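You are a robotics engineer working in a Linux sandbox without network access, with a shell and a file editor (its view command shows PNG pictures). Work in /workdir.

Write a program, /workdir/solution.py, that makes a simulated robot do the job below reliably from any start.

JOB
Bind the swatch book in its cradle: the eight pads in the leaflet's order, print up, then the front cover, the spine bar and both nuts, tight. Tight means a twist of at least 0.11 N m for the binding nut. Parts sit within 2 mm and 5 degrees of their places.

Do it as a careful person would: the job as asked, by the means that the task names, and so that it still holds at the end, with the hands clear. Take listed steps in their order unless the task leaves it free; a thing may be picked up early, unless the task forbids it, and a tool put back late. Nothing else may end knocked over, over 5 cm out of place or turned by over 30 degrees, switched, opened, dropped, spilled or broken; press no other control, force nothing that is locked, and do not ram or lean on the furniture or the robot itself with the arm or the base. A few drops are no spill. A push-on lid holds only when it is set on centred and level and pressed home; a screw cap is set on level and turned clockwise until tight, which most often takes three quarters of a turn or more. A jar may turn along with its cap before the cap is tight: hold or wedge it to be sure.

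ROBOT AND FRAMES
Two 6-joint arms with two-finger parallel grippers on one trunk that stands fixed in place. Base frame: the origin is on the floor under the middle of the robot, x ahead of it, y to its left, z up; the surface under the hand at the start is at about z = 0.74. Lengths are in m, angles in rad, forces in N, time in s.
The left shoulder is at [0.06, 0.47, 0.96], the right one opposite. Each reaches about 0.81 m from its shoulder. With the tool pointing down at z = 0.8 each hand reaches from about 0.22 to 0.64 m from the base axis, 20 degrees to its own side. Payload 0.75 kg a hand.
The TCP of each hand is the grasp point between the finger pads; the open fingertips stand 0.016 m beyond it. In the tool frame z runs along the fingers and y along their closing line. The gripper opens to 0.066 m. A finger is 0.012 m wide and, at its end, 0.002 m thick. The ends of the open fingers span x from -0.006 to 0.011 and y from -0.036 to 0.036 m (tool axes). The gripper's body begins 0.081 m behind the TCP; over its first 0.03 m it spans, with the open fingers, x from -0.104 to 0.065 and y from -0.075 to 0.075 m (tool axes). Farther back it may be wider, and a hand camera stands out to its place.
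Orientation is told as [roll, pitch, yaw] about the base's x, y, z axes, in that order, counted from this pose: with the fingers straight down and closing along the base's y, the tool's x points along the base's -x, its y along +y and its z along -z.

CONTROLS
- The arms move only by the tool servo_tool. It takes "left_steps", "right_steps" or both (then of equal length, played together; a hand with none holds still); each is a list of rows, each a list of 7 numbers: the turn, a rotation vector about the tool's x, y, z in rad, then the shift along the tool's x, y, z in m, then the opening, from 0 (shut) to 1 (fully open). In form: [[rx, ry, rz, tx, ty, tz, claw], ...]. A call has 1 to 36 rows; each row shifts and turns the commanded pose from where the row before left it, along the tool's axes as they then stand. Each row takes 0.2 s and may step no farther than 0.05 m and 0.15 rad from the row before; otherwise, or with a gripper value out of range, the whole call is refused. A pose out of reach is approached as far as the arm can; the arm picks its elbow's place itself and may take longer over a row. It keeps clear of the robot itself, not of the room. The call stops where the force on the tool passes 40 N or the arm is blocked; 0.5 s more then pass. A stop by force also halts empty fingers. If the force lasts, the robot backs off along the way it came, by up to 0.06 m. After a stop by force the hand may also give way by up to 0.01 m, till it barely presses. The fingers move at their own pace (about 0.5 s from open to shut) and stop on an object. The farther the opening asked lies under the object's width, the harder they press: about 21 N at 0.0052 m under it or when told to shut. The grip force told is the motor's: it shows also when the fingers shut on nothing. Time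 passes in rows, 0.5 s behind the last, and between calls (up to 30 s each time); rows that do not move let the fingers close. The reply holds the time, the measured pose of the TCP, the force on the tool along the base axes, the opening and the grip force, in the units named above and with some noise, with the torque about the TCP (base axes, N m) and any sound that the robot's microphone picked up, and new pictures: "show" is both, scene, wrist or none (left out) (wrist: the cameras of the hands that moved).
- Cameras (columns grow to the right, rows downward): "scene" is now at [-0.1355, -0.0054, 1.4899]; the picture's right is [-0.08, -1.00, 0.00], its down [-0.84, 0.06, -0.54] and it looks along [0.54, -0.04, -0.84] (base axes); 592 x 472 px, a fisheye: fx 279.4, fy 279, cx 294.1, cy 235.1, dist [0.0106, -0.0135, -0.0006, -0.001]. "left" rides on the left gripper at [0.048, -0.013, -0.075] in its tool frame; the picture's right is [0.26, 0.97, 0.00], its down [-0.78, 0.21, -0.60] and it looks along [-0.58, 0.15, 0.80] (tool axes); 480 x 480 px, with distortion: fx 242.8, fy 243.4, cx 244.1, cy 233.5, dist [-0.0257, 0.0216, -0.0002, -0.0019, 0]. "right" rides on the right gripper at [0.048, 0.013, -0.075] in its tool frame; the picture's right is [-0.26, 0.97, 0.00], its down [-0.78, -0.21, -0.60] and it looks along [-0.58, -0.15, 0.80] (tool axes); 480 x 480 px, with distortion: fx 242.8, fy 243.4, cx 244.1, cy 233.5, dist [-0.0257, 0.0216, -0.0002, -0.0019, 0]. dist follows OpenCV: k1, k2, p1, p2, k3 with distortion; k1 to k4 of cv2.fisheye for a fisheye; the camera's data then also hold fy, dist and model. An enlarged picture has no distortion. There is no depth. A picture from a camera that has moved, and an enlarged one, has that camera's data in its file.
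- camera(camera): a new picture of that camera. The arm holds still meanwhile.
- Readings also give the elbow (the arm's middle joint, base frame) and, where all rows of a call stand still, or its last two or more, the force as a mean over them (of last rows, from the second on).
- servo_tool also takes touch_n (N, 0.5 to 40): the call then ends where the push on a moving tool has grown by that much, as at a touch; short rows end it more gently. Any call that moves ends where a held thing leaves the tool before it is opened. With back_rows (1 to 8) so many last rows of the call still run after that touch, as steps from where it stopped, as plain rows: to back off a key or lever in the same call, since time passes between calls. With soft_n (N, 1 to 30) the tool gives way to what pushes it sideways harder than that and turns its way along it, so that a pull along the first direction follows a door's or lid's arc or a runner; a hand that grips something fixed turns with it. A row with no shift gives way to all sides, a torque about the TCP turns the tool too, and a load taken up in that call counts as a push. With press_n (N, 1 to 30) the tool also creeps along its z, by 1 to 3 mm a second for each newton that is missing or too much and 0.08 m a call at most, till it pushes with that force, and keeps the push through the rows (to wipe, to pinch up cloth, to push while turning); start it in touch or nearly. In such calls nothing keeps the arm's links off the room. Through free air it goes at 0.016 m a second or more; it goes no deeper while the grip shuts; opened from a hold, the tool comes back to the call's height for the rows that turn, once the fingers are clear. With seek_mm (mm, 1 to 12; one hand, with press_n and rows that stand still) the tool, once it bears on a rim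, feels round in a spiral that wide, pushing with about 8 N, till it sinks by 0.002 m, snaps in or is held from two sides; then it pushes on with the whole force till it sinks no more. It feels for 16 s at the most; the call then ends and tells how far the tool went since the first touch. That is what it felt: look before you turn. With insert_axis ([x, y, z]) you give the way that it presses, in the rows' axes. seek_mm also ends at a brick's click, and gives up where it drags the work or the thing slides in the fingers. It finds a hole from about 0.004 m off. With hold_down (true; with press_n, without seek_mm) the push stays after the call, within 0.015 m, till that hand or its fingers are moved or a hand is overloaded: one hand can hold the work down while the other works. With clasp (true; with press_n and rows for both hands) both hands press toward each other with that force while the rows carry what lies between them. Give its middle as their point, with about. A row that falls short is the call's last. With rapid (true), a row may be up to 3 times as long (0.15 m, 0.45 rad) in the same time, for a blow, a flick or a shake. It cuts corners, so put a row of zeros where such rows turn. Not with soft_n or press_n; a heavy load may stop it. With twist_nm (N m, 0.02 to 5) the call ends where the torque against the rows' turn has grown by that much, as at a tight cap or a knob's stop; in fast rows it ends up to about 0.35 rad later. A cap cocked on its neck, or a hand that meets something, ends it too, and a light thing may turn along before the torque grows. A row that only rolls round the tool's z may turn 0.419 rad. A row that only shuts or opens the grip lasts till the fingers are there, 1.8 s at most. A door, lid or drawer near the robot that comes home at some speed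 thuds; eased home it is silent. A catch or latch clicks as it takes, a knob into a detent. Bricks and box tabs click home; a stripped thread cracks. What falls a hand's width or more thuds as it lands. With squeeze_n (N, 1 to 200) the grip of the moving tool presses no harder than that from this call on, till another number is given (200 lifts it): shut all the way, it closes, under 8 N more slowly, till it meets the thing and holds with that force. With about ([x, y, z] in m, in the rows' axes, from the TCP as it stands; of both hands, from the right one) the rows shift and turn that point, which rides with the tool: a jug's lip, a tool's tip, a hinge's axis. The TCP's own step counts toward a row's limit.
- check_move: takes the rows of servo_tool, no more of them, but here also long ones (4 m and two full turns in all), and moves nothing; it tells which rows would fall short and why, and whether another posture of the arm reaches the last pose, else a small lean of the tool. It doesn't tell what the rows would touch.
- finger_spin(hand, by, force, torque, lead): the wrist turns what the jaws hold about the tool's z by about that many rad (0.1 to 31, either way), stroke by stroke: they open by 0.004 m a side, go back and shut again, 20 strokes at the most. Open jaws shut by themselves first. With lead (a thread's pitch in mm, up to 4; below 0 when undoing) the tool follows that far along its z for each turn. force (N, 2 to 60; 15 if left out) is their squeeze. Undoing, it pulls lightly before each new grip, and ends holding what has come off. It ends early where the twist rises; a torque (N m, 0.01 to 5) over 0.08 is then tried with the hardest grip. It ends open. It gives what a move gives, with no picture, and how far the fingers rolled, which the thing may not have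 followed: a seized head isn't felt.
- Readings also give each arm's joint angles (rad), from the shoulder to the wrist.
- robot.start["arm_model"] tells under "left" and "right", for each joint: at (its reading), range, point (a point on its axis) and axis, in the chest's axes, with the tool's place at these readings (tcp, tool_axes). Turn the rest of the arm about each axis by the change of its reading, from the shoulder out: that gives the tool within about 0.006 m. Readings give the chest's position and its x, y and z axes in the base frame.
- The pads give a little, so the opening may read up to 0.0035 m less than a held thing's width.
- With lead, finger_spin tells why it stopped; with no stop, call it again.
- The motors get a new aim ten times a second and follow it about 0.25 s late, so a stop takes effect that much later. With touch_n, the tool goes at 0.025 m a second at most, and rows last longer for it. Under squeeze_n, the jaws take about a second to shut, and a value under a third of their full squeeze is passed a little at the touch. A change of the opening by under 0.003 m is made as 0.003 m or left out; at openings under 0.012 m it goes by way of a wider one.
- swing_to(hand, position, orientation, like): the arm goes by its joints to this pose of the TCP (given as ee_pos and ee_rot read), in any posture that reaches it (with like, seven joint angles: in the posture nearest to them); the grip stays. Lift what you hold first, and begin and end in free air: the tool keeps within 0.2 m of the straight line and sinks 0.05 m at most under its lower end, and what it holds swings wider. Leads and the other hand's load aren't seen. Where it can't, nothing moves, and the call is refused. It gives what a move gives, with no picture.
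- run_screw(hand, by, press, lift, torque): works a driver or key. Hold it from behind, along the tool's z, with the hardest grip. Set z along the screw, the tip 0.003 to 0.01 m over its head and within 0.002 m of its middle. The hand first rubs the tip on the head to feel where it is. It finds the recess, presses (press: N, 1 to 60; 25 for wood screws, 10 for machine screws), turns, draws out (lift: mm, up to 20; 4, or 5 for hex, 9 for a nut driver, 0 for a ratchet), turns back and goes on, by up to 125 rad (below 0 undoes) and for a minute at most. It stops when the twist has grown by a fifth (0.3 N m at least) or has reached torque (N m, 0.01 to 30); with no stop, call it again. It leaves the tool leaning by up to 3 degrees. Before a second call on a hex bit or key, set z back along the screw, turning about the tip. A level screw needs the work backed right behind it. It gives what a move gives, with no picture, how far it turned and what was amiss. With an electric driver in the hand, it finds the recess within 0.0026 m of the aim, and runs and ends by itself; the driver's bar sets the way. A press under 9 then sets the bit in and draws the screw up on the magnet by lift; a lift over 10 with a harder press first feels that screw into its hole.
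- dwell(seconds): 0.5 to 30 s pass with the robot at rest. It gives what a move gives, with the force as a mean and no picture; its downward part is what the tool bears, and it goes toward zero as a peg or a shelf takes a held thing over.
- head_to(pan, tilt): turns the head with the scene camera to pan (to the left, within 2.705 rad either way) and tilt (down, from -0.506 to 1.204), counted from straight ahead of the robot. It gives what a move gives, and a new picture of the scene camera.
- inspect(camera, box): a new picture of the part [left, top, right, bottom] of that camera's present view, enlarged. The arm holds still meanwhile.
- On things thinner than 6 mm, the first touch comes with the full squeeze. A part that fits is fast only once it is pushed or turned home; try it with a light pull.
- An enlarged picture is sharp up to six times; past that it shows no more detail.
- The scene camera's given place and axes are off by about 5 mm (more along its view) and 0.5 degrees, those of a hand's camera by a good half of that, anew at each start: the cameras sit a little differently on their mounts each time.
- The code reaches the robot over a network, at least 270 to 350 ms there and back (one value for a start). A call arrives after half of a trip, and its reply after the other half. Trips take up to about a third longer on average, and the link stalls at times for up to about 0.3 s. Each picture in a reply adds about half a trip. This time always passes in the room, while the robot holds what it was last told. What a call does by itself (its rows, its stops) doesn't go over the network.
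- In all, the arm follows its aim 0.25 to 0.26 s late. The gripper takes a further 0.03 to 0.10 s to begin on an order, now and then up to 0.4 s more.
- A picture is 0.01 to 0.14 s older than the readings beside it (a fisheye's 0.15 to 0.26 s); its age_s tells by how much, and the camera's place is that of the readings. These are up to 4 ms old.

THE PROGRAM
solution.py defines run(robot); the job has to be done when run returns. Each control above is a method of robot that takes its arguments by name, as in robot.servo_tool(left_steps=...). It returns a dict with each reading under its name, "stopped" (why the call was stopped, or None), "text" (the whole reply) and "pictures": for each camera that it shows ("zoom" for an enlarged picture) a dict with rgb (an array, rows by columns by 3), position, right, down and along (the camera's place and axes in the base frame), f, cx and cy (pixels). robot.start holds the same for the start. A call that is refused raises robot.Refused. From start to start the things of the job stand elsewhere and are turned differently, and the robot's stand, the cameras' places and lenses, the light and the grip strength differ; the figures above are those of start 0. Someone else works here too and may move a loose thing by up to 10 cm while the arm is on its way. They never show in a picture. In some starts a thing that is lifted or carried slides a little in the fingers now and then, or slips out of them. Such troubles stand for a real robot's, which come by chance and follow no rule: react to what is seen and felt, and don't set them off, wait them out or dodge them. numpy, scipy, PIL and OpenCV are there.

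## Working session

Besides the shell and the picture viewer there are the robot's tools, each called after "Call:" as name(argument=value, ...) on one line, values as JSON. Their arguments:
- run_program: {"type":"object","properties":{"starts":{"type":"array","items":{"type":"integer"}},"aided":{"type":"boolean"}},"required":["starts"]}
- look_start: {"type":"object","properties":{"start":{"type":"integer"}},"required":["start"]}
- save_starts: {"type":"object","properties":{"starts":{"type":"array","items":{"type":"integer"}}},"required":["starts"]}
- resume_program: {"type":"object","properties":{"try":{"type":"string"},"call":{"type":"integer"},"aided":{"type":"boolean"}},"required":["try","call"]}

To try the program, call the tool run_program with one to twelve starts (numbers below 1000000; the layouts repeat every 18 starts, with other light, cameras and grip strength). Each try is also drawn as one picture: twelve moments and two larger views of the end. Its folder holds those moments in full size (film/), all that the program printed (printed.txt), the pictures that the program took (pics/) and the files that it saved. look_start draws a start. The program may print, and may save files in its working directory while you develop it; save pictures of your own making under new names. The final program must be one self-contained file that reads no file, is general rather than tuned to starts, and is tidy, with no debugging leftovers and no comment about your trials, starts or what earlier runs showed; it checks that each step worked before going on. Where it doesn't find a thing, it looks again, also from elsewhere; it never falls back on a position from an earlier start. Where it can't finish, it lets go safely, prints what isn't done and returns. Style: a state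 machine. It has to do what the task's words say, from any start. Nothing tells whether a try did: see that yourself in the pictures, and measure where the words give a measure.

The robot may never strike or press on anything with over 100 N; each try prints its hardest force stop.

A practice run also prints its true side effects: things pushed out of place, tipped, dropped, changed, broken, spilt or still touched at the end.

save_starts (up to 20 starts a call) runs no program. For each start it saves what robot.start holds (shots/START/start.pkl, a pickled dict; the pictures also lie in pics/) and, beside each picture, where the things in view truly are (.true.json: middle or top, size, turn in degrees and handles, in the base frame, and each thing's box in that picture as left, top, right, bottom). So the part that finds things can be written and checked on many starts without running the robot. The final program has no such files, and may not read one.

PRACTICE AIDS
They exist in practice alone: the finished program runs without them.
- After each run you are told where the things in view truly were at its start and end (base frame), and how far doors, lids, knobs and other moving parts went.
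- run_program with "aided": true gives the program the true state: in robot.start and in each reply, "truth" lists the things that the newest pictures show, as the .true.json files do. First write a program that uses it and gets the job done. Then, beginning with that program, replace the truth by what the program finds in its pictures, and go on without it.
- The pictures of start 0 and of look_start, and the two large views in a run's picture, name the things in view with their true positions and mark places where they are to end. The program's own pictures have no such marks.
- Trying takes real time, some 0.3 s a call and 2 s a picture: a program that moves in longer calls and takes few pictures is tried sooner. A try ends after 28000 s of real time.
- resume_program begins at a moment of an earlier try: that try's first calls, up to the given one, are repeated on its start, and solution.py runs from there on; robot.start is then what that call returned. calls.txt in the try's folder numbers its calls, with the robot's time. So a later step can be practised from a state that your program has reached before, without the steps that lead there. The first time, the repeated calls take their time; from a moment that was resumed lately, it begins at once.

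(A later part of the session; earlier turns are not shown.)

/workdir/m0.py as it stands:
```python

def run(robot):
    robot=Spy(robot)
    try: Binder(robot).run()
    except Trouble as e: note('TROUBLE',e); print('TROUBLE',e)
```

```bash
cd /workdir && ls && wc -l src/*.py devhooks.py m0.py && cat src/a_geom.py src/b_arm.py
```

```text
an10.py
an11.py
an12.py
an13.py
an14.py
an15.py
an2.py
an3.py
an4.py
an5.py
an6.py
an7.py
an8.py
an9.py
build.sh
dev.py
devhooks.py
e1.py
e10.py
e11.py
e12.py
e2.py
e3.py
e4.py
e5.py
e6.py
e7.py
e8.py
e9.py
kin0.py
lib0.py
m0.py
mont.py
pics
runs
shots
solution.py
src
start0
t1.py
t2.py
t3.py
t4.py
t5.py
t6.py
t7.py
t8.py
t9.py
tmp
vis0.py
  153 src/a_geom.py
  234 src/b_arm.py
   64 src/c_view.py
  221 src/d_fit.py
  252 src/e_find.py
   51 src/f_grasp.py
  186 src/g_job.py
   68 devhooks.py
    5 m0.py
 1234 total
"""Binds the swatch book: eight pads, the front cover, the spine bar and two nuts."""
import cv2
import numpy as np
from scipy.optimize import least_squares, linear_sum_assignment

# ---------------------------------------------------------------- geometry

EX, EY, EZ = np.eye(3)
TOOL_DOWN = np.diag([-1.0, 1.0, -1.0])


def unit(v):
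    return v / (np.linalg.norm(v, axis=-1, keepdims=True) + 1e-12)


def rot(w):
    return cv2.Rodrigues(np.asarray(w, float))[0]


def rotvec(R):
    v = 0.5 * np.array([R[2, 1] - R[1, 2], R[0, 2] - R[2, 0], R[1, 0] - R[0, 1]])
    s, c = np.linalg.norm(v), 0.5 * (np.trace(R) - 1)
    if c < -0.99:
        return cv2.Rodrigues(np.ascontiguousarray(R))[0].ravel()
    return v * (np.arctan2(s, c) / s if s > 1e-9 else 1.0)


def frame(R=None, p=(0, 0, 0)):
    M = np.eye(4)
    if R is not None:
        M[:3, :3] = R
    M[:3, 3] = p
    return M


def shift(*p):
    return frame(None, p if len(p) == 3 else p[0])


def inverse(M):
    return frame(M[:3, :3].T, -M[:3, :3].T @ M[:3, 3])


def apply(M, X):
    return np.asarray(X, float) @ M[:3, :3].T + M[:3, 3]


def small(x):
    """The motion of a shift x[:3] and a turn x[3:]."""
    return frame(rot(x[3:]), x[:3])


def gap(A, B):
    """The motion that leads from A to B, in the axes of A."""
    D = inverse(A) @ B
    return np.r_[D[:3, 3], rotvec(D[:3, :3])]


def flat(x, y, z, yaw):
    return frame(rot(yaw * EZ), (x, y, z))


def yaw_of(M):
    return np.arctan2(M[1, 0], M[0, 0])


def between(A, B, share):
    """The pose that lies a share of the straight way from A to B."""
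    return frame(A[:3, :3] @ rot(share * rotvec(A[:3, :3].T @ B[:3, :3])), A[:3, 3] + share * (B - A)[:3, 3])


def levelled(M):
    return flat(*M[:3, 3], yaw_of(M))


def tilt_of(M):
    return np.arccos(np.clip(M[2, 2], -1, 1))


def wrap(a):
    return (a + np.pi) % (2 * np.pi) - np.pi


def angles_of(R):
    A = R @ TOOL_DOWN
    return [float(np.arctan2(A[2, 1], A[2, 2])), float(-np.arcsin(A[2, 0])), float(np.arctan2(A[1, 0], A[0, 0]))]


def from_angles(a):
    return rot(a[2] * EZ) @ rot(a[1] * EY) @ rot(a[0] * EX) @ TOOL_DOWN


def leaning(azimuth, lean, side=0.0):
    """Tool axes with the fingers leaning toward an azimuth, the camera on top, the closing line tipped by side."""
    ahead = np.array([np.cos(azimuth), np.sin(azimuth), 0.0])
    z = np.sin(lean) * ahead - np.cos(lean) * EZ
    x = np.cos(lean) * ahead + np.sin(lean) * EZ
    return rot(side * ahead) @ np.column_stack([x, np.cross(z, x), z])


class Chain:
    """Kinematics of one arm. Joint angles are signed so that both arms follow the same formulas."""

    MOVING = [0, 1, 3, 4, 5, 6]

    def __init__(self, start, hand):
        model = start["arm_model"][hand]
        point = np.array(model["point"]) + np.round(start["chest position"], 3)
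        mirror = np.sign(model["axis"][0][2])
        self.sign = np.array([mirror, 1, 1, mirror, 1, mirror])
        self.range = np.sort(np.array(model["range"])[self.MOVING] * self.sign[:, None], axis=1)
        self.shoulder = point[1]
        upper = point[3] - point[1]
        self.upper = np.linalg.norm(upper)
        self.crook = np.arctan2(upper @ np.cross(model["axis"][1], EZ), upper[2]) - model["at"][1]
        self.fore = np.linalg.norm(point[5] - point[3])
        self.hand = np.linalg.norm(np.array(model["tcp"]) - model["point"][5])

    def joints(self, readings):
        return np.array(readings)[self.MOVING] * self.sign

    def readings(self, q):
        return [float(a) for a in np.insert(q * self.sign, 2, 0.0)]

    def links(self, q):
        """The tool's pose, and a point and the direction of each joint's axis."""
        turn = rot(q[0] * EZ)
        elbow = self.shoulder + self.upper * turn @ [np.sin(q[1] + self.crook), 0, np.cos(q[1] + self.crook)]
        fore = turn @ rot((q[1] + q[2]) * EY)
        wrist = elbow + self.fore * fore[:, 2]
        rolled = fore @ rot(q[3] * EZ)
        R = rolled @ rot(q[4] * EY) @ rot(q[5] * EZ)
        points = np.array([self.shoulder, self.shoulder, elbow, wrist, wrist, wrist])
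        axes = np.array([EZ, turn[:, 1], turn[:, 1], fore[:, 2], rolled[:, 1], R[:, 2]])
        return frame(R, wrist + self.hand * R[:, 2]), points, axes

    def pose(self, q):
        return self.links(q)[0]

    def jacobian(self, q):
        M, points, axes = self.links(q)
        return np.vstack([np.cross(axes, M[:3, 3] - points).T, axes.T])

    def solve(self, M):
        """Joint angles for a pose, elbow up; for one out of reach, those of the nearly straight arm."""
        w = M[:3, 3] - self.hand * M[:3, 2] - self.shoulder
        c = np.clip((w @ w - self.upper ** 2 - self.fore ** 2) / (2 * self.upper * self.fore), -0.9, 0.995)
        bend = np.arccos(c)
        lift = np.arctan2(np.hypot(w[0], w[1]), w[2]) - np.arctan2(self.fore * np.sin(bend), self.upper + self.fore * c)
        waist = np.arctan2(w[1], w[0])
        W = (rot(waist * EZ) @ rot((lift + bend) * EY)).T @ M[:3, :3]
        return np.array([waist, lift - self.crook, bend + self.crook, np.arctan2(W[1, 2], W[0, 2]),
                         np.arccos(np.clip(W[2, 2], -1, 1)), np.arctan2(W[2, 1], -W[2, 0])])


# ---------------------------------------------------------------- arms

class Trouble(Exception):
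    """A step did not work out."""


class Arm:
    """One arm: its readings, the play of its joints, and the map from readings to where the tool truly is."""

    JOINT_NOISE = np.array([1.0, 3.5, 4.0, 2.0, 3.0, 3.0]) * 1e-3
    # offsets of the six joints, then shift and turn of the shoulder, then of the tool
    ERROR_SPREAD = np.repeat([0.03, 0.008, 0.01, 0.0015, 0.005], [6, 3, 3, 3, 3])
    FULL_WIDTH = 0.066

    def __init__(self, robot, hand):
        self.robot, self.hand = robot, hand
        self.chain = Chain(robot.start, hand)
        self.inward = -np.sign(self.chain.shoulder[1])
        self.claw = 1.0
        self.sag = np.array([0, 0.02, 0.008, 0, 0, 0.0])
        self.play = np.array([1.5, 11, 6, 2, 2, 2]) * 1e-3
        self.doubt = np.array([np.diag([(2 * n) ** 2, (0.3 * p) ** 2]) for n, p in zip(self.JOINT_NOISE, self.play)])
        self.errors = np.zeros(len(self.ERROR_SPREAD))
        self.sightings = []
        self.read(robot.start)
        self.command = self.chain.pose(self.q)
        self.mount = inverse(self.chain.pose(self.q)) @ View(robot.start["pictures"][hand]).pose

    def read(self, reply):
        h = self.hand
        q = self.chain.joints(reply[h + "_joint angles"])
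        M = self.chain.pose(q)
        miss = np.r_[np.array(reply[h + "_ee_pos"]) - M[:3, 3], rotvec(from_angles(reply[h + "_ee_rot"]) @ M[:3, :3].T)]
        weight = np.repeat([1 / 0.08, 1 / 1.2], 3)
        J = self.chain.jacobian(q) * weight[:, None]
        self.q = q + np.linalg.solve(J.T @ J + np.eye(6) / 0.55 ** 2, J.T @ (miss * weight))
        self.width = reply[h + "_width"]
        self.grip = reply[h + "_finger_force"]

    # -- where the tool truly is

    def place(self, q, errors=None):
        """The tool's pose on the table for joint readings q."""
        e = self.errors if errors is None else errors
        base = shift(self.chain.shoulder)
        return base @ small(e[6:12]) @ inverse(base) @ self.chain.pose(q + e[:6]) @ small(e[12:])

    def refit(self):
        """Fits the arm's errors to the camera poses that pictures of the table have given."""
        floor = np.diag(np.repeat([0.0006, 0.003], 3) ** 2)
        weights = [np.linalg.cholesky(np.linalg.inv(np.linalg.inv(known) + floor)).T for _, _, known in self.sightings]

        def misses(e):
            return np.concatenate([e / self.ERROR_SPREAD] + [
                w @ gap(camera, self.place(q, e) @ self.mount) for (q, camera, _), w in zip(self.sightings, weights)])

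        self.errors = least_squares(misses, self.errors, loss="soft_l1", f_scale=2, x_scale=0.01).x

    @property
    def tool(self):
        return self.place(self.q)

    def joints_for(self, M):
        q = self.chain.solve(M)
        wish = M
        for _ in range(6):
            miss = inverse(self.place(q)) @ M
            if np.abs(miss - np.eye(4)).max() < 2e-5:
                break
            wish = wish @ miss
            q = self.chain.solve(wish)
        return q

    def margin(self, q):
        """How far the joints stay from their limits and the elbow from straight, in rad."""
        low, high = self.chain.range.T
        return min((q - low).min(), (high - q).min() + 0.02, 0.25 * (q[2] - self.chain.crook - 0.2), 0.3 * (q[4] - 0.12))

    def look(self):
        view = View(self.robot.camera(camera=self.hand)["pictures"][self.hand])
        view.pose = self.tool @ self.mount
        Fingers(self.width).hide(view, inverse(self.mount))
        return view

    def measure_mount(self):
        """Finds the camera's place on the gripper from the fingers' outline at two openings."""
        views = []
        for claw in (0.3, 1.0):
            self.fingers(claw)
            views.append((View(self.robot.camera(camera=self.hand)["pictures"][self.hand]), Fingers(self.width)))
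        for guess in (shift(x, y, 0) for x in (0, 0.005, -0.005) for y in (0, 0.005, -0.005)):
            fit = Fit([(view, shape, lambda x: inverse(self.mount) @ guess @ small(x)) for view, shape in views],
                      np.repeat([0.004, 0.005], 3), 16)
            if min(fit.support(0), fit.support(1)) > 0.75:
                self.mount = inverse(guess @ small(fit.x)) @ self.mount
                return True
        return False

    # -- moving

    @property
    def aim(self):
        return self.chain.solve(self.command)

    def row(self, M):
        """The row that takes the command to a pose. The robot keeps four decimals; the rest goes into the next row."""
        move = np.round(gap(self.command, M), 4)
        self.command = self.command @ small(move)
        return [*move[3:].tolist(), *move[:3].tolist(), float(self.claw)]

    def play_rows(self, rows, **options):
        for k in range(0, len(rows), 36):
            reply = self.robot.servo_tool(**{self.hand + "_steps": rows[k:k + 36]}, **options)
            self.read(reply)
            if reply["stopped"]:
                self.command = self.chain.pose(self.q)
                return reply["stopped"]
        return None

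    def rows(self, aims, step):
        """Rows that take the command through these joint positions, at most a step at a time."""
        low, high = self.chain.range.T
        aims = [np.clip(a, np.maximum(low, [-9, -9, self.chain.crook + 0.08, -9, -9, -9]), high - 0.002) for a in aims]
        rows = []
        for last, aim in zip([self.aim] + aims, aims):
            count, longest = 1 + int(np.abs(aim - last).max() / (4 * step)), 1.0
            while longest > step:
                poses = [self.chain.pose(q) for q in np.linspace(last, aim, count + 1)]
                moves = np.array([gap(A, B) for A, B in zip(poses, poses[1:])])
                longest = max(np.linalg.norm(moves[:, :3], axis=1).max(), np.linalg.norm(moves[:, 3:], axis=1).max() / 3.5)
                count = max(count + 1, int(count * longest / step))
            rows += [self.row(M) for M in poses[1:]]
        return rows

    def learn(self, way):
        """Refines each joint's sag and play from where it came to rest after moving one way."""
        for j in np.flatnonzero(way):
            H = np.array([1.0, -way[j]])
            P = self.doubt[j] + np.diag([(0.7 * self.JOINT_NOISE[j]) ** 2, 0])
            gain = P @ H / (H @ P @ H + (0.7 * self.JOINT_NOISE[j]) ** 2)
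            change = gain * (self.q[j] - self.aim[j] - H @ [self.sag[j], self.play[j]])
            self.sag[j] += change[0]
            self.play[j] = np.clip(self.play[j] + change[1], 0, 0.02)
            self.doubt[j] = P - np.outer(gain, H @ P)

    def follow(self, path, step=0.03, **options):
        """Goes through joint positions in one move."""
        aims, last = [], self.q
        for q in path:
            way = np.where(np.abs(q - last) > 0.003, np.sign(q - last), 0)
            aims += [last - self.sag + way * self.play, q - self.sag + way * self.play][len(aims) > 0:]
            last = q
        stopped = self.play_rows(self.rows(aims, step), **options)
        if not stopped:
            self.learn(way)
        return stopped

    def line(self, start, goal, spacing=0.025):
        whole = gap(start, goal)
        count = int(1 + np.linalg.norm(whole[:3]) / spacing + np.linalg.norm(whole[3:]) / (8 * spacing))
        return [self.joints_for(between(start, goal, k / count)) for k in range(1, count + 1)]

    def glide(self, goal, step=0.012):
        """Moves the tool along a straight line."""
        if self.follow(self.line(self.tool, goal), step):
            raise Trouble(f"the {self.hand} arm met something")

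    def travel(self, goal, height=0.885):
        """Rises to a safe height, crosses over and comes down on the goal."""
        start = self.tool
        up, over = (shift(0, 0, max(0.0, height - M[2, 3])) @ M for M in (start, goal))
        path = self.line(start, up) if start[2, 3] < height - 0.005 else []
        path += self.line(up, over, 0.08) + (self.line(over, goal) if goal[2, 3] < height else [])
        if self.follow(path):
            raise Trouble(f"the {self.hand} arm met something")

    def park(self):
        self.travel(frame(leaning(0.94 * self.inward, 0.5), [0.36, -0.45 * self.inward, 0.98]))

    def shifts(self, steps, turn=np.zeros(3)):
        """Rows that shift the tool by these steps along the table's axes, and turn it in the first of them."""
        inverse_jacobian = np.linalg.inv(self.chain.jacobian(self.q))
        here = self.tool[:3, 3]
        gain = np.column_stack([self.place(self.q + 1e-5 * dq)[:3, 3] - here for dq in inverse_jacobian.T[:3]]) / 1e-5
        M = frame(rot(turn) @ self.command[:3, :3], self.command[:3, 3])
        return [self.row(shift(np.linalg.solve(gain, way)) @ M) for way in np.cumsum(steps, axis=0)]

    def miss(self, goal, point):
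        """The shift and the turn by which a frame that rides with the tool falls short of a goal."""
        now = self.tool @ point
        return np.r_[goal[:3, 3] - now[:3, 3], rotvec(goal[:3, :3] @ now[:3, :3].T)]

    def come_again(self, miss, point, slack):
        """Rises and comes down by the same way each time, so that friction acts alike, with a miss made up for."""
        turn = np.clip(miss[3:], -0.08, 0.08) * (np.abs(miss[3:]) > 0.6 * slack[3:]).any()
        change = miss[:3] - np.cross(turn, (self.tool @ point - self.tool)[:3, 3])
        aside = 0.001 * unit(np.cross(EZ, self.tool[:3, 3] - self.chain.shoulder))
        steps = [0.01 * EZ] * 2 + [0.004 * EZ + 2 * aside + change / 2] * 2 + [-2.5 * aside] * 2 + [0 * EZ, aside] + [-0.004 * EZ] * 7
        if self.play_rows(self.shifts(steps[:2]) + self.shifts(steps[2:], turn)):
            raise Trouble(f"the {self.hand} arm met something")

    def hover(self, goal, point, slack, tries=8):
        """Brings a frame that rides with the tool down on a goal, within a slack along and about the table's axes."""
        for _ in range(tries):
            self.come_again(self.miss(goal, point), point, slack)
            note("  hover", self.miss(goal, point) * 1e3)  #DEV
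            if (np.abs(self.miss(goal, point)) <= slack).all():
                return True
        return False

    def sink(self, point, height, step=0.008):
        """Lowers a frame that rides with the tool to a height; False if something holds it up."""
        lead, now = 0.0, (self.tool @ point)[2, 3]
        while now > height + 0.0007:
            down = np.clip(0.6 * (now - height), 0.0012, step)
            count = int(np.ceil(down / 0.004))
            stopped = self.play_rows(self.shifts([-down / count * EZ] * count))
            before, now = now, (self.tool @ point)[2, 3]
            lead = max(0.0, lead + down - (before - now))
            note("  sink", (self.tool @ point)[:3, 3] * 1e3, lead * 1e3)  #DEV
            if stopped or lead > 0.005:
                return False
        return True

    def rise(self, height):
        count = int(np.ceil(height / 0.006))
        if self.play_rows(self.shifts([height / count * EZ] * count)):
            raise Trouble(f"the {self.hand} arm met something")

    def fingers(self, claw, rows=4, **options):
        self.claw = claw
        return self.play_rows([[0, 0, 0, 0, 0, 0, float(claw)]] * rows, **options)
```

```bash
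cd /workdir && cat src/c_view.py src/d_fit.py
```

```text
# ---------------------------------------------------------------- pictures

class View:
    """A picture with its camera."""

    def __init__(self, picture):
        self.rgb = np.ascontiguousarray(picture["rgb"])
        self.image = cv2.GaussianBlur(self.rgb.astype(np.float32), (0, 0), 0.7)
        u, _, v = np.linalg.svd(np.column_stack([picture["right"], picture["down"], picture["along"]]))
        self.pose = frame(u @ v, picture["position"])
        self.focal = np.array([picture["f"], picture.get("fy", picture["f"])])
        self.centre = np.array([picture["cx"], picture["cy"]])
        self.dist, self.fisheye = picture.get("dist"), picture.get("model") == "fisheye"
        self.hidden = np.zeros(self.rgb.shape[:2], np.uint8)

    def pixels(self, X):
        """Where points given in the camera's axes appear."""
        x = X[..., :2] / np.maximum(X[..., 2:], 1e-4)
        if self.dist is not None:
            r2, k = (x ** 2).sum(-1, keepdims=True), self.dist
            if self.fisheye:
                r = np.sqrt(r2) + 1e-12
                t = np.arctan(r)
                x = x * t * np.polyval([k[3], k[2], k[1], k[0], 1], t * t) / r
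            else:
                a, b = x[..., :1], x[..., 1:]
                x = x * (1 + r2 * (k[0] + r2 * k[1])) + np.concatenate(
                    [2 * k[2] * a * b + k[3] * (r2 + 2 * a * a), k[2] * (r2 + 2 * b * b) + 2 * k[3] * a * b], -1)
        return x * self.focal + self.centre

    def project(self, X):
        return self.pixels(apply(inverse(self.pose), X))

    def rays(self, uv):
        """Directions on the table's axes in which pixels look."""
        uv = np.asarray(uv, float)
        X = np.concatenate([(uv - self.centre) / self.focal, np.ones_like(uv[..., :1])], -1)
        for _ in range(0 if self.dist is None else 8):
            X[..., :2] += (uv - self.pixels(X)) / self.focal
        return unit(X) @ self.pose[:3, :3].T

    def ground(self, uv, z):
        d = self.rays(uv)
        return self.pose[:3, 3] + d * (z - self.pose[2, 3]) / d[..., 2:]

    def colours(self, uv):
        grid = uv.reshape(-1, uv.shape[-2] if uv.ndim > 1 else 1, 2).astype(np.float32)
        out = cv2.remap(self.image, grid[..., 0], grid[..., 1], cv2.INTER_LINEAR, borderMode=cv2.BORDER_REPLICATE)
        return out.reshape(*uv.shape[:-1], 3)

    def cover(self, X, border):
        """Marks the hull of points, given in the camera's axes, as hiding what lies behind."""
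        flatly = X[:, :2] / np.maximum(X[:, 2:], 0.004) * self.focal + self.centre
        near = np.abs(flatly - self.centre).max(1, keepdims=True) < 1.2 * self.centre.max()
        hull = cv2.convexHull(np.round(np.where(near, self.pixels(X), flatly)).astype(np.int32))
        cv2.fillConvexPoly(self.hidden, hull, 1)
        cv2.polylines(self.hidden, [hull], True, 1, 2 * border - 1)

    def shows(self, uv, border=3):
        size = np.array(self.rgb.shape[1::-1])
        i = np.clip(uv, 0, size - 1).astype(int)
        return ((uv > border) & (uv < size - 1 - border)).all(-1) & (self.hidden[i[..., 1], i[..., 0]] == 0)


# ---------------------------------------------------------------- shapes, and fitting their edges to pictures
# A part's origin is the middle of its top face; x runs along it, y toward its holes, z up.

POST_X, POST_Y, POST_RADIUS, TIP_RADIUS, POST_HEIGHT = 0.05, 0.016, 0.0025, 0.0015, 0.054
RIM, LOWER, HOLE, POST, TIP = range(5)


def ring(centre, radius, count, inward=False):
    a = np.arange(count) * 2 * np.pi / count
    out = np.column_stack([np.cos(a), np.sin(a), 0 * a])
    return centre + radius * out, np.cross(EZ, out), -out if inward else out


def line(a, b, out, step):
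    count = max(2, int(np.linalg.norm(np.subtract(b, a)) / step) + 1)
    return np.linspace(a, b, count), np.tile(unit(np.subtract(b, a)), (count, 1)), np.tile(out, (count, 1))


def joined(pieces):
    """Points, directions along the edge, directions away from the face, and kinds."""
    return [np.concatenate([p[0][k] for p in pieces]) for k in range(3)] + [
        np.concatenate([np.full(len(p[0][0]), p[1]) for p in pieces])]


class Plate:
    def __init__(self, length, width, thickness, hole_y, hole_radius=0.0033, dull=True):
        self.length, self.width, self.thickness = length, width, thickness
        self.hole_y, self.hole_radius, self.dull = hole_y, hole_radius, dull
        self.holes = np.array([[-POST_X, hole_y, 0], [POST_X, hole_y, 0]])
        x, y = np.meshgrid(np.linspace(-0.46, 0.46, 12) * length, np.array([-0.4, -0.15, 0.15, 0.4]) * width)
        self.face = np.column_stack([x.ravel(), y.ravel(), 0 * x.ravel()])

    def sides(self):
        a, b = self.length / 2, self.width / 2
        for s in (1, -1):
            yield line([0.002 - a, s * b, 0], [a - 0.002, s * b, 0], s * EY, 0.004)
            yield line([s * a, 0.002 - b, 0], [s * a, b - 0.002, 0], s * EX, 0.0025)

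    def edges(self, eye):
        pieces = [(ring(h, self.hole_radius, 14, True), HOLE) for h in self.holes]
        for P, T, out in self.sides():
            pieces.append(((P, T, out), RIM))
            if unit(eye - P.mean(0)) @ out[0] > 0.15:
                pieces.append(((P - self.thickness * EZ, T, out - 2 * EZ), LOWER))
        return joined(pieces)


class Posts:
    """The two posts in the back cover's axes, from a height up."""

    dull, face = False, np.zeros((1, 3))

    def __init__(self, low):
        self.low = low

    def pieces(self, eye):
        for foot in PAD.holes:
            yield ring(foot + POST_HEIGHT * EZ, TIP_RADIUS, 10), TIP
            if np.linalg.norm((eye - foot)[:2]) > 0.25 * eye[2]:
                for out in np.outer((1, -1), unit(np.cross(EZ, eye - foot))):
                    side = foot + POST_RADIUS * out
                    yield line(side + (self.low + 0.003) * EZ, side + (POST_HEIGHT - 0.002) * EZ, out, 0.002), POST

    def edges(self, eye):
        return joined(list(self.pieces(eye)))


class Back(Plate):
    """The back cover with its two posts. The cradle's brackets hide its corners."""

    def edges(self, eye):
        pieces = [(line([-0.058, s * self.width / 2, 0], [0.058, s * self.width / 2, 0], s * EY, 0.004), RIM) for s in (1, -1)]
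        for s in (1, -1):
            if unit(eye - s * self.length / 2 * EX) @ (s * EX) < 0:
                pieces.append((line([s * self.length / 2, -0.02, 0], [s * self.length / 2, 0.02, 0], s * EX, 0.003), RIM))
        return joined(pieces + [piece for piece in Posts(0.0).pieces(eye) if piece[1] == POST])


class Nut:
    radius, bore, thickness, dull = 0.01, 0.0027, 0.012, False
    face = ring(np.zeros(3), 0.0065, 16)[0]

    def edges(self, eye):
        P, T, out = ring(np.zeros(3), self.radius, 36)
        front = np.einsum("ij,ij->i", unit(eye - P), out) > 0.12
        return joined([((P, T, out), RIM), (ring(np.zeros(3), self.bore, 16, True), HOLE),
                       ((P[front] - self.thickness * EZ, T[front], out[front] - 2 * EZ), LOWER)])


PAD, COVER = Plate(0.15, 0.052, 0.005, POST_Y), Plate(0.15, 0.052, 0.003, POST_Y)
BAR, BACK, NUT = Plate(0.14, 0.016, 0.003, 0.0, 0.003, dull=False), Back(0.15, 0.052, 0.003, POST_Y), Nut()


def face_colour(view, shape, M):
    """The colour of a part's top face; M leads from the part's axes to the camera's."""
    uv = view.pixels(apply(M, shape.face))
    seen = view.shows(uv)
    return np.median(view.colours(uv)[seen], axis=0) if seen.sum() >= 4 else None


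class EdgeSearch:
    """The colour steps that lie near a shape's expected edges in one picture."""

    def __init__(self, view, shape, place, x, reach):
        M = place(x)
        P, T, out, kind = shape.edges(inverse(M)[:3, 3])
        X = apply(M, P)
        uv = view.pixels(X)
        seen = view.shows(uv) & (X[:, 2] > 0.02)
        P, T, out, uv, self.kind = P[seen], T[seen], out[seen], uv[seen], kind[seen]
        self.share, self.uv, self.empty = seen.mean(), uv, seen.sum() < 8
        if self.empty:
            return
        along = unit(view.pixels(apply(M, P + 1e-4 * T)) - uv)
        normal = along[:, ::-1] * [1, -1]
        normal *= np.where(np.sum(normal * (view.pixels(apply(M, P + 1e-4 * out)) - uv), 1) < 0, -1, 1)[:, None]
        self.normal = normal
        self.slope = np.stack([np.sum(normal * (view.pixels(apply(place(x + 1e-5 * e), P)) - uv), 1) / 1e-5
                               for e in np.eye(len(x))], 1)
        k = np.arange(-reach - 3, reach + 1.01, 0.5)
        track = uv[:, None] + k[:, None] * normal[:, None]
        aside = along[:, None] * np.where(np.isin(self.kind, (HOLE, TIP)), 0.4, 1.5)[:, None, None]
        colours = (view.colours(track) + view.colours(track + aside) + view.colours(track - aside)) / 3
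        step = np.linalg.norm(colours[:, 2:] - colours[:, :-2], axis=-1)
        a, b, c = step[:, 4:-2], step[:, 5:-1], step[:, 6:]
        self.offset = k[6:-2] + 0.25 * np.clip((a - c) / np.minimum(a - 2 * b + c, -1e-6), -1, 1)
        level = 1.5 + 0.02 * np.linalg.norm(colours[:, 6:-2], axis=-1)
        self.strength = (b >= a) * (b > c) * b ** 2 / (b ** 2 + level ** 2) * view.shows(track[:, 6:-2], 2)
        self.strength *= np.minimum(1, 0.25 + 2 * b / (step.max(1, keepdims=True) + 1e-6))
        face = face_colour(view, shape, M)
        if shape.dull and face is not None:
            inner = colours[:, 1:-7] + 12
            tint = np.linalg.norm(unit(inner) - unit(face + 12), axis=-1) / 0.1
            shade = np.log(np.linalg.norm(inner, axis=-1) / np.linalg.norm(face + 12)) / 0.35
            like = 0.1 + 0.9 * np.exp(-0.5 * (tint ** 2 + shade ** 2))
            self.strength *= np.where(np.isin(self.kind, (RIM, HOLE))[:, None], like, 0.6)

    def pull(self, dx, blur):
        """For each edge point, how far off the likeliest step lies, and how much it counts."""
        off = self.offset - (self.slope @ dx)[:, None]
        w = self.strength * np.exp(-0.5 * (off / blur) ** 2)
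        total = w.sum(1)
        return (w * off).sum(1) / (total + 1e-9), total / (total + 0.2)


class Fit:
    """Finds the numbers x that lay shapes' edges on the edges in pictures.

    Each sight is (view, shape, place); place(x) leads from the shape's axes to the camera's.
    spread tells how far from zero x is expected, reach how many pixels away the edges may be."""

    PIXEL_NOISE = 1.0

    def __init__(self, sights, spread, reach):
        prior = np.diag(1 / np.square(spread))
        self.x, self.information = np.zeros(len(spread)), prior
        for far in [r for r in (reach, reach / 2) if r > 4] + [4, 3]:
            searches = [EdgeSearch(*sight, self.x, far) for sight in sights]
            usable = [s for s in searches if not s.empty]
            dx = np.zeros_like(self.x)
            for blur in np.geomspace(0.5 * far if far > 3 else 0.8, max(0.55, 0.12 * far), 8):
                H, g = prior.copy(), -prior @ (self.x + dx)
                for s in usable:
                    off, weight = s.pull(dx, blur)
                    weighted = s.slope.T * weight / max(self.PIXEL_NOISE, blur) ** 2
                    H += weighted @ s.slope
                    g += weighted @ off
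                dx += np.linalg.solve(H, g)
            self.x, self.information = self.x + dx, H
        self.searches, self.rest = searches, dx

    def support(self, index=0, kinds=(RIM, HOLE)):
        """The share of a sight's edge points of these kinds that have a clear step within a pixel."""
        s = self.searches[index]
        chosen = np.isin(s.kind, kinds)
        if s.empty or chosen.sum() < 4:
            return 0.0
        near = np.abs(s.offset - (s.slope @ self.rest)[:, None]) < 1.0
        return float(((s.strength * near).max(1) > 0.3)[chosen].mean())


FREE, ON_TABLE = np.ones(6), np.array([1, 1, 1e-3, 1e-3, 1e-3, 1])


def fit_part(views, shape, M, spread, reach):
    """Refines a part's pose M in pictures whose cameras are known; spread is along and about the part's axes."""
    fit = Fit([(v, shape, lambda x, eye=inverse(v.pose): eye @ M @ small(x)) for v in views], spread, reach)
    return M @ small(fit.x), fit


class Fingers:
    """The outline of both fingers' ends in the tool's axes. Points are those of the finger on +y with the jaws shut."""

    TOP, TOE = np.array([0.0095, 0.0002, 0.0161]), np.array([-0.0005, 0.0, 0.0153])
    BACK, HEEL = np.array([0.0155, 0.0201, -0.02]), np.array([-0.0208, 0.0056, -0.04])
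    BULK = np.array([[0.017, 0.024, -0.025], [0.030, 0.014, -0.045], [0.030, 0.034, -0.045], [0.02, 0.012, -0.06],
                     [-0.034, 0.006, -0.062], [-0.034, 0.03, -0.075], [0.01, 0.04, -0.075], [-0.02, 0.04, -0.045]])
    dull, face = False, np.zeros((1, 3))

    def __init__(self, width):
        self.width = width

    def corners(self, points, side):
        return (np.array(points) + self.width / 2 * EY) * [1, side, 1]

    def edges(self, eye):
        pieces = []
        for side in (1, -1):
            top, toe, back, heel = self.corners([self.TOP, self.TOE, self.BACK, self.HEEL], side)
            for a, b, begin, end, out, step in ((top, back, 0.06, 0.6, EX, 0.0016), (top, toe, 0.15, 0.85, 0.3 * EZ - side * EY, 0.0012),
                                                (toe, heel, 0.04, 0.9, -side * EY, 0.0026)):
                pieces.append((line(a + begin * (b - a), a + end * (b - a), out, step), RIM))
        return joined(pieces)

    def hide(self, view, M):
        """Marks in a hand's picture what the fingers cover; M leads from the tool's axes to the camera's."""
        for side in (1, -1):
            for points in ([self.TOP, self.TOE, self.BACK, self.HEEL, self.BULK[0], self.BULK[-1]], [self.HEEL, *self.BULK]):
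                view.cover(apply(M, self.corners(points, side)), 3)
```

```bash
cd /workdir && cat src/e_find.py src/f_grasp.py
```

```text
# ---------------------------------------------------------------- finding the parts from the head

TABLE_Z, RAIL_Z, BACK_Z = 0.74, 0.758, 0.765


class Plan:
    """The table as from straight above, put together from several views; rows run along x, columns along y."""

    def __init__(self, views, z, low, high, cell):
        self.low, self.cell, self.z = np.array(low), cell, z
        x, y = np.meshgrid(np.arange(low[0], high[0], cell), np.arange(low[1], high[1], cell), indexing="ij")
        points = np.stack([x, y, np.full_like(x, z)], -1)
        total, weight = np.zeros(x.shape + (3,), np.float32), np.zeros(x.shape, np.float32)
        for view in views:
            uv = view.project(points)
            w = np.minimum(uv, np.array(view.rgb.shape[1::-1]) - 1 - uv).min(-1).astype(np.float32) * view.shows(uv)
            total += view.colours(uv) * w[..., None]
            weight += w
        self.known = weight > 0
        self.image = total / np.maximum(weight, 1e-6)[..., None]
        seen = self.image[self.known]
        plain = seen[np.ptp(np.log(seen + 10), axis=1) < 0.35]
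        self.grey = np.median(plain[plain.sum(1) > np.percentile(plain.sum(1), 30)], axis=0)
        self.image[~self.known] = self.grey

    def point(self, row, column):
        return self.low + self.cell * np.array([row, column])

    def plates(self, shapes, count):
        """For each shape, the poses at which the picture has the most of its outline."""
        image = np.sqrt(self.image + 8)
        height, width = image.shape[:2]
        side = int(np.hypot(height, width))
        found = [[] for _ in shapes]
        for yaw in np.radians(np.arange(-180, 0, 3.0)):
            c, s = np.cos(yaw), np.sin(yaw)
            A = np.array([[s, c, 0], [c, -s, 0]])
            A[:, 2] = np.array([width, height]) / 2 - A[:, :2] @ [side / 2, side / 2]
            turned = cv2.warpAffine(image, A, (side, side), flags=cv2.INTER_LINEAR | cv2.WARP_INVERSE_MAP, borderMode=cv2.BORDER_REPLICATE)
            inside = cv2.warpAffine(self.known.astype(np.uint8), A, (side, side), flags=cv2.WARP_INVERSE_MAP)
            along, across = cv2.Sobel(turned, -1, 1, 0, scale=0.125), cv2.Sobel(turned, -1, 0, 1, scale=0.125)
            for shape, best in zip(shapes, found):
                a, b = round(shape.length / 2 / self.cell), round(shape.width / 2 / self.cell)
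                long = self.edge_strength(across, (a // 2, 1))
                short = self.edge_strength(along, (1, 3 * b // 2))
                score = sum(np.roll(long, (i * b, j * a // 4), (0, 1)) for i in (1, -1) for j in (3, 1, -1, -3)) / 12
                score = inside * (score + (np.roll(short, a, 1) + np.roll(short, -a, 1)) / 6)
                if shape is BAR:
                    face = cv2.blur(turned, (3 * a // 2, b)) / np.sqrt(self.grey + 8)
                    score *= (face.min(-1) > 0.92) & (np.ptp(face, axis=-1) < 0.15)
                for v, u in zip(*np.nonzero((score > 0.45) & (score == cv2.dilate(score, np.ones((15, 15)))))):
                    column, row = A @ [u, v, 1]
                    best.append((score[v, u], *self.point(row, column), yaw))
        return [self.distinct(best, count) for best in found]

    def tint(self, colour):
        return np.log((colour + 10) / (self.grey + 10))

    def spots(self, count):
        """Small brass-coloured spots."""
        tint = self.tint(self.image)
        brass = np.clip(np.minimum(tint[..., 0], tint[..., 1] + 0.2) - tint[..., 2], 0, 0.7).astype(np.float32)
        score = cv2.GaussianBlur(brass, (0, 0), 0.005 / self.cell) - 2 * cv2.GaussianBlur(brass, (0, 0), 0.025 / self.cell) + 0.1
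        peaks = np.nonzero((score > 0.15) & (score == cv2.dilate(score, np.ones((9, 9)))))
        return self.distinct([(score[r, c], *self.point(r, c), 0.0) for r, c in zip(*peaks)], count)

    def locate(self, view, spread):
        """The camera pose near the view's own at which its colours agree best with the plan's, and how well."""
        def marks(image):
            log = np.log(image + 15)
            return log - 0.7 * log.mean(-1, keepdims=True)

        rows, columns = np.nonzero(self.known[::4, ::4])
        points = np.column_stack([self.low + 4 * self.cell * np.column_stack([rows, columns]), np.full(len(rows), self.z)])
        near = view.shows(view.project(points), -40) & (unit(points - view.pose[:3, 3]) @ view.pose[:3, 2] > 0.6)
        if near.sum() < 100:
            return view.pose, 0.0
        keep = np.flatnonzero(near)[::1 + near.sum() // 1200]
        points = points[keep]
        expected = marks(cv2.GaussianBlur(self.image, (0, 0), 1.5))[4 * rows[keep], 4 * columns[keep]]
        seen = marks(cv2.GaussianBlur(view.image, (0, 0), 3))
        random = np.random.default_rng(0)
        mean, scatter = np.zeros(6), np.diag(np.square(spread))
        for count in [500] + 11 * [120]:
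            trials = random.multivariate_normal(mean, scatter, count)
            uv = view.pixels(np.array([apply(inverse(view.pose @ small(x)), points) for x in trials]))
            w = view.shows(uv)[..., None].astype(np.float32)
            a, b = cv2.remap(seen, uv.astype(np.float32), None, cv2.INTER_NEAREST), expected[None]
            a, b = [w * (m - (w * m).sum(1, keepdims=True) / (w.sum(1, keepdims=True) + 1)) for m in (a, b)]
            score = (a * b).sum((1, 2)) / np.sqrt((a * a).sum((1, 2)) * (b * b).sum((1, 2)) + 1e-6)
            best = trials[np.argsort(0.004 * np.square(trials / spread).sum(1) - score)[:16]]
            scatter = 0.3 * scatter + 0.7 * np.cov(best.T) + 0.2 * np.outer(best.mean(0) - mean, best.mean(0) - mean)
            mean = best.mean(0)
        return view.pose @ small(mean), score.max()

    @staticmethod
    def edge_strength(gradient, window):
        g = cv2.blur(gradient, window)
        g = cv2.dilate(cv2.transform(g * g, np.ones((1, 3))), np.ones((3, 1) if window[1] == 1 else (1, 3)))
        return g / (g + 0.35 ** 2)

    @staticmethod
    def distinct(found, count):
        kept = []
        for _, x, y, yaw in sorted(found, reverse=True):
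            if len(kept) < count and all(np.hypot(x - k[0], y - k[1]) > 0.012 for k in kept):
                kept.append((x, y, yaw))
        return kept


COLOURS = {"purple": (0.0, -0.64, 0.05), "blue": (-0.75, -0.14, 0.37), "green": (-0.69, -0.02, -0.52),
           "yellow": (0.5, 0.45, -0.6), "orange": (0.45, 0.03, -0.7), "red": (0.4, -0.78, -0.62),
           "pink": (0.45, 0.12, 0.33), "white": (0.53, 0.56, 0.58), "black": (-0.65, -0.6, -0.52),
           "steel": (0.23, 0.26, 0.3), "brass": (-0.1, -0.25, -1.0)}
PAD_COLOURS = list(COLOURS)[:8]


def colour_gap(tint, name):
    """How unlike a named colour a tint is; tints are logarithms of a colour over the table's."""
    d = tint - COLOURS[name]
    return np.hypot(np.linalg.norm(d - d.mean()), 0.6 * d.mean())


def sighted(views, shape, M, reach=7):
    """Fits a flat-lying part; gives its pose, a grade from 0 to 1, and its colour."""
    views = [v for v in views if v.shows(v.project(M[:3, 3]), 0)]
    if not views:
        return M, 0.0, np.zeros(3)
    M, fit = fit_part(views, shape, M, ON_TABLE * [0.004, 0.004, 1, 1, 1, 0.04], reach)
    k = int(np.argmax([s.share for s in fit.searches]))
    colour = face_colour(views[k], shape, inverse(views[k].pose) @ M)
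    if colour is None:
        return M, 0.0, np.zeros(3)
    marks = fit.support(k, (POST,)) if shape is BACK else fit.support(k, (HOLE,))
    return levelled(M), min(fit.support(k, (RIM,)) + 0.1, marks + 0.35, 1.0), colour


def find_parts(plan, views):
    """All parts that lie in view, as {name: [pose, ...]} with the likeliest first."""
    plates, bars = plan.plates([PAD, BAR], 18)
    seen = []
    for x, y, yaw in plates:
        M, grade, colour = max((sighted(views, PAD, flat(x, y, RAIL_Z + PAD.thickness, yaw + turn)) for turn in (0, np.pi)),
                               key=lambda s: s[1])
        name = min(PAD_COLOURS + ["black"], key=lambda n: colour_gap(plan.tint(colour), n))
        if colour_gap(plan.tint(colour), name) > 0.45:
            continue
        if name != "black":
            seen.append((name, M, grade))
            continue
        back = max((sighted(views, BACK, flat(x + dx, y, BACK_Z, yaw)) for dx in (-0.004, 0.004)), key=lambda s: s[1])
        if back[1] > 0.7:
            seen.append(("back", *back[:2]))
        else:
            seen.append(("cover", *sighted(views, COVER, flat(*M[:2, 3], RAIL_Z + COVER.thickness, yaw_of(M)))[:2]))
    for x, y, yaw in bars[:8]:
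        seen.append(("bar", *sighted(views, BAR, flat(x, y, RAIL_Z + BAR.thickness, yaw))[:2]))
    eye = views[0].pose[:3, 3]
    for x, y, _ in plan.spots(8):
        centre = eye + ([x, y, plan.z] - eye) * (eye[2] - TABLE_Z - 0.007) / (eye[2] - plan.z)
        M, grade, colour = sighted(views, NUT, flat(*centre[:2], TABLE_Z + NUT.thickness, 0), 5)
        seen.append(("nut", M, grade if colour_gap(plan.tint(colour), "brass") < 0.7 else 0))
    found = {}
    for name, M, grade in sorted(seen, key=lambda s: -s[2]):
        if grade > 0.7 and all(np.linalg.norm((M - N)[:2, 3]) > 0.015 for N in found.get(name, [])):
            found.setdefault(name, []).append(M)
    return found


def read_leaflet(view):
    """The pads' colours as panels 2 to 9 of the leaflet show them and the leaflet's corners in the picture, or None."""
    light = cv2.GaussianBlur(view.image.min(-1), (0, 0), 0.8)
    readings = []
    for level in np.percentile(light, 98) * np.arange(0.92, 0.6, -0.04):
        paper = cv2.morphologyEx((light > level).astype(np.uint8), cv2.MORPH_CLOSE, np.ones((5, 5)))
        paper = cv2.drawContours(paper, cv2.findContours(paper, cv2.RETR_EXTERNAL, cv2.CHAIN_APPROX_NONE)[0], -1, 1, -1)
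        outlines = cv2.findContours(cv2.morphologyEx(paper, cv2.MORPH_OPEN, np.ones((31, 31))), cv2.RETR_EXTERNAL, cv2.CHAIN_APPROX_NONE)[0]
        if not outlines:
            continue
        outline = max(outlines, key=cv2.contourArea)[:, 0]
        corners = np.float32([outline[np.argmax(outline @ way)] for way in ((-1, -1), (1, -1), (1, 1), (-1, 1))])
        if cv2.contourArea(corners) < 0.05 * light.size:
            continue
        sheet = cv2.warpPerspective(view.image, cv2.getPerspectiveTransform(corners, np.float32([[0, 0], [500, 0], [500, 400], [0, 400]])), (500, 400))
        white = np.percentile(sheet.reshape(-1, 3), 75, axis=0)
        tints = []
        for panel in range(1, 9):
            u, v = 58 + 96 * (panel % 5), 99 + 114 * (panel // 5)
            tints.append(np.log((np.median(sheet[v - 4:v + 5, u - 18:u + 19], axis=(0, 1)) + 10) / (white + 10)) + 0.5)
        gaps = np.array([[colour_gap(tint, name) for name in PAD_COLOURS] for tint in tints])
        panels, colours = linear_sum_assignment(gaps)
        readings.append((gaps[panels, colours].max(), [PAD_COLOURS[k] for k in colours], corners))
    best = min(readings, key=lambda r: r[0], default=None)
    return best[1:] if best and best[0] < 0.4 else None


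class Head:
    """The scene camera. Its axes, levelled on the pads, are the table's axes for everything else."""

    AIMS = [(-0.1, 0.8), (0.1, 0.7), (-0.3, 0.9)]

    def __init__(self, robot):
        self.robot, self.error, self.turns, self.leaflet = robot, np.eye(4), 0, None

    def turn(self):
        """Takes the next of its aims."""
        pan, tilt = self.AIMS[self.turns % len(self.AIMS)]
        self.turns += 1
        self.whole = View(self.robot.head_to(pan=pan, tilt=tilt)["pictures"]["scene"])

    def zoom(self, point, half):
        size = np.array(self.whole.rgb.shape[1::-1])
        u, v = np.clip(self.whole.project(np.array(point, float)), half, size - half).astype(int).tolist()
        view = View(self.robot.inspect(camera="scene", box=[u - half, v - half, u + half, v + half])["pictures"]["zoom"])
        view.pose = self.whole.pose @ self.error @ inverse(self.whole.pose) @ view.pose
        if self.leaflet is not None:
            view.cover(self.leaflet @ view.pose[:3, :3], 3)
        return view

    def read_order(self):
        view = self.zoom([0.8, 0.02, 0.87], 100)
        reading = read_leaflet(view)
        if reading:
            self.leaflet = view.rays(reading[1])
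            return reading[0]
        return None

    def survey(self):
        self.views = [self.zoom([0.49, y, 0.76], 70) for y in (0.24, -0.07, -0.38)]
        return self.find()

    def find(self):
        self.plan = Plan(self.views, 0.762, (0.22, -0.6), (0.82, 0.5), 0.002)
        return find_parts(self.plan, self.views)

    def level(self, pads):
        """Corrects the camera's height and tilt so that pads on their rails come out at their true size."""
        eye = self.views[0].pose[:3, 3].copy()
        H, g = np.diag(1 / np.square([0.008, 0.01, 0.01])), np.zeros(3)
        for M in pads:
            N, _ = fit_part([v for v in self.views if v.shows(v.project(M[:3, 3]), 30)], PAD, M, np.array([0.03] * 3 + [0.01, 0.01, 0.04]), 4)
            lever = np.array([1, N[1, 3] - eye[1], eye[0] - N[0, 3]]) / 0.001
            H += np.outer(lever, lever)
            g += lever * (M[2, 3] - N[2, 3]) / 0.001
        x = np.linalg.solve(H, g)
        change = shift(eye) @ small([0, 0, x[0], x[1], x[2], 0]) @ shift(-eye)
        self.error = inverse(self.whole.pose) @ change @ self.whole.pose @ self.error
        self.leaflet = self.leaflet @ change[:3, :3].T
        for view in self.views:
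            view.pose = change @ view.pose


# ---------------------------------------------------------------- choosing grasps

HOUSING = np.array([[-0.103, 0.021, -0.095], [-0.103, -0.021, -0.095], [-0.03, 0.075, -0.081], [-0.03, -0.075, -0.081]])
REST_Z = 0.746


def plate_grasp(shape, end, offset, lean, side, room=1.0):
    """The tool's pose in a plate's axes, gripping its long edges with the fingers pointing along end * x.

    offset is from the middle toward the hand; side tips the wrist away from the holes; room is what is free beneath."""
    R = leaning(0 if end > 0 else np.pi, lean, end * side)
    drop = (shape.width * np.cos(side) + shape.thickness * np.sin(side)) * np.sin(side)
    depth = min(max(0.0035, shape.thickness + 0.002 - drop / 2), shape.thickness + room - drop - 0.0005)
    if depth < min(0.003, 0.8 * shape.thickness):
        return None
    down = unit(R[2, 1] * R[:, 1] - EZ)
    toe = np.array([-end * offset, 0, -shape.thickness / 2]) + down * (depth - shape.thickness / 2 + drop / 2) / np.cos(side)
    return frame(R, toe - R @ Fingers.TOE)


def strain(arm, tool):
    """A cost for a tool pose: how near it is to the arm's limits, and its housing to the things on the table."""
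    q = arm.joints_for(tool)
    margin = arm.margin(q)
    clear = apply(tool, HOUSING)[:, 2].min() - BACK_Z
    if margin < 0.012 or clear < 0:
        return np.inf
    straight = max(0.0, 0.9 - q[2] + arm.chain.crook) / 0.15
    return (max(0.0, 0.09 - margin) / 0.025) ** 2 + straight ** 2 + (max(0.0, 0.02 - clear) / 0.01) ** 2


def best_grasp(arm, shape, poses, room=lambda offset: 1.0, sides=(0, 3, 6, 9)):
    """The cost and the grasp that suit an arm best for a plate at all of these poses."""
    offsets = (0.018, 0.052, 0.062) if shape is BAR else (0.03, 0.04, 0.05, 0.058, 0.066)
    options = sorted((((side / 4) ** 2 + ((offset - 0.03) / 0.022) ** 2 + ((lean - 30) / 12) ** 2, offset, lean, side)
                      for offset in offsets for lean in (10, 18, 24, 30, 35, 39, 43, 47, 52) for side in sides))
    best = np.inf, None
    for cost, offset, lean, side in options:
        grasp = plate_grasp(shape, -arm.inward, offset, np.radians(lean), np.radians(side), room(offset))
        if grasp is None or side > 8 and offset < 0.05:
            continue
        for M in poses:
            if cost < best[0]:
                cost += strain(arm, M @ grasp)
        if cost < best[0]:
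            best = cost, grasp
            chosen = offset, lean, side  #DEV
    note("grasp", arm.hand, best[0], chosen if best[1] is not None else None)  #DEV
    return best
```

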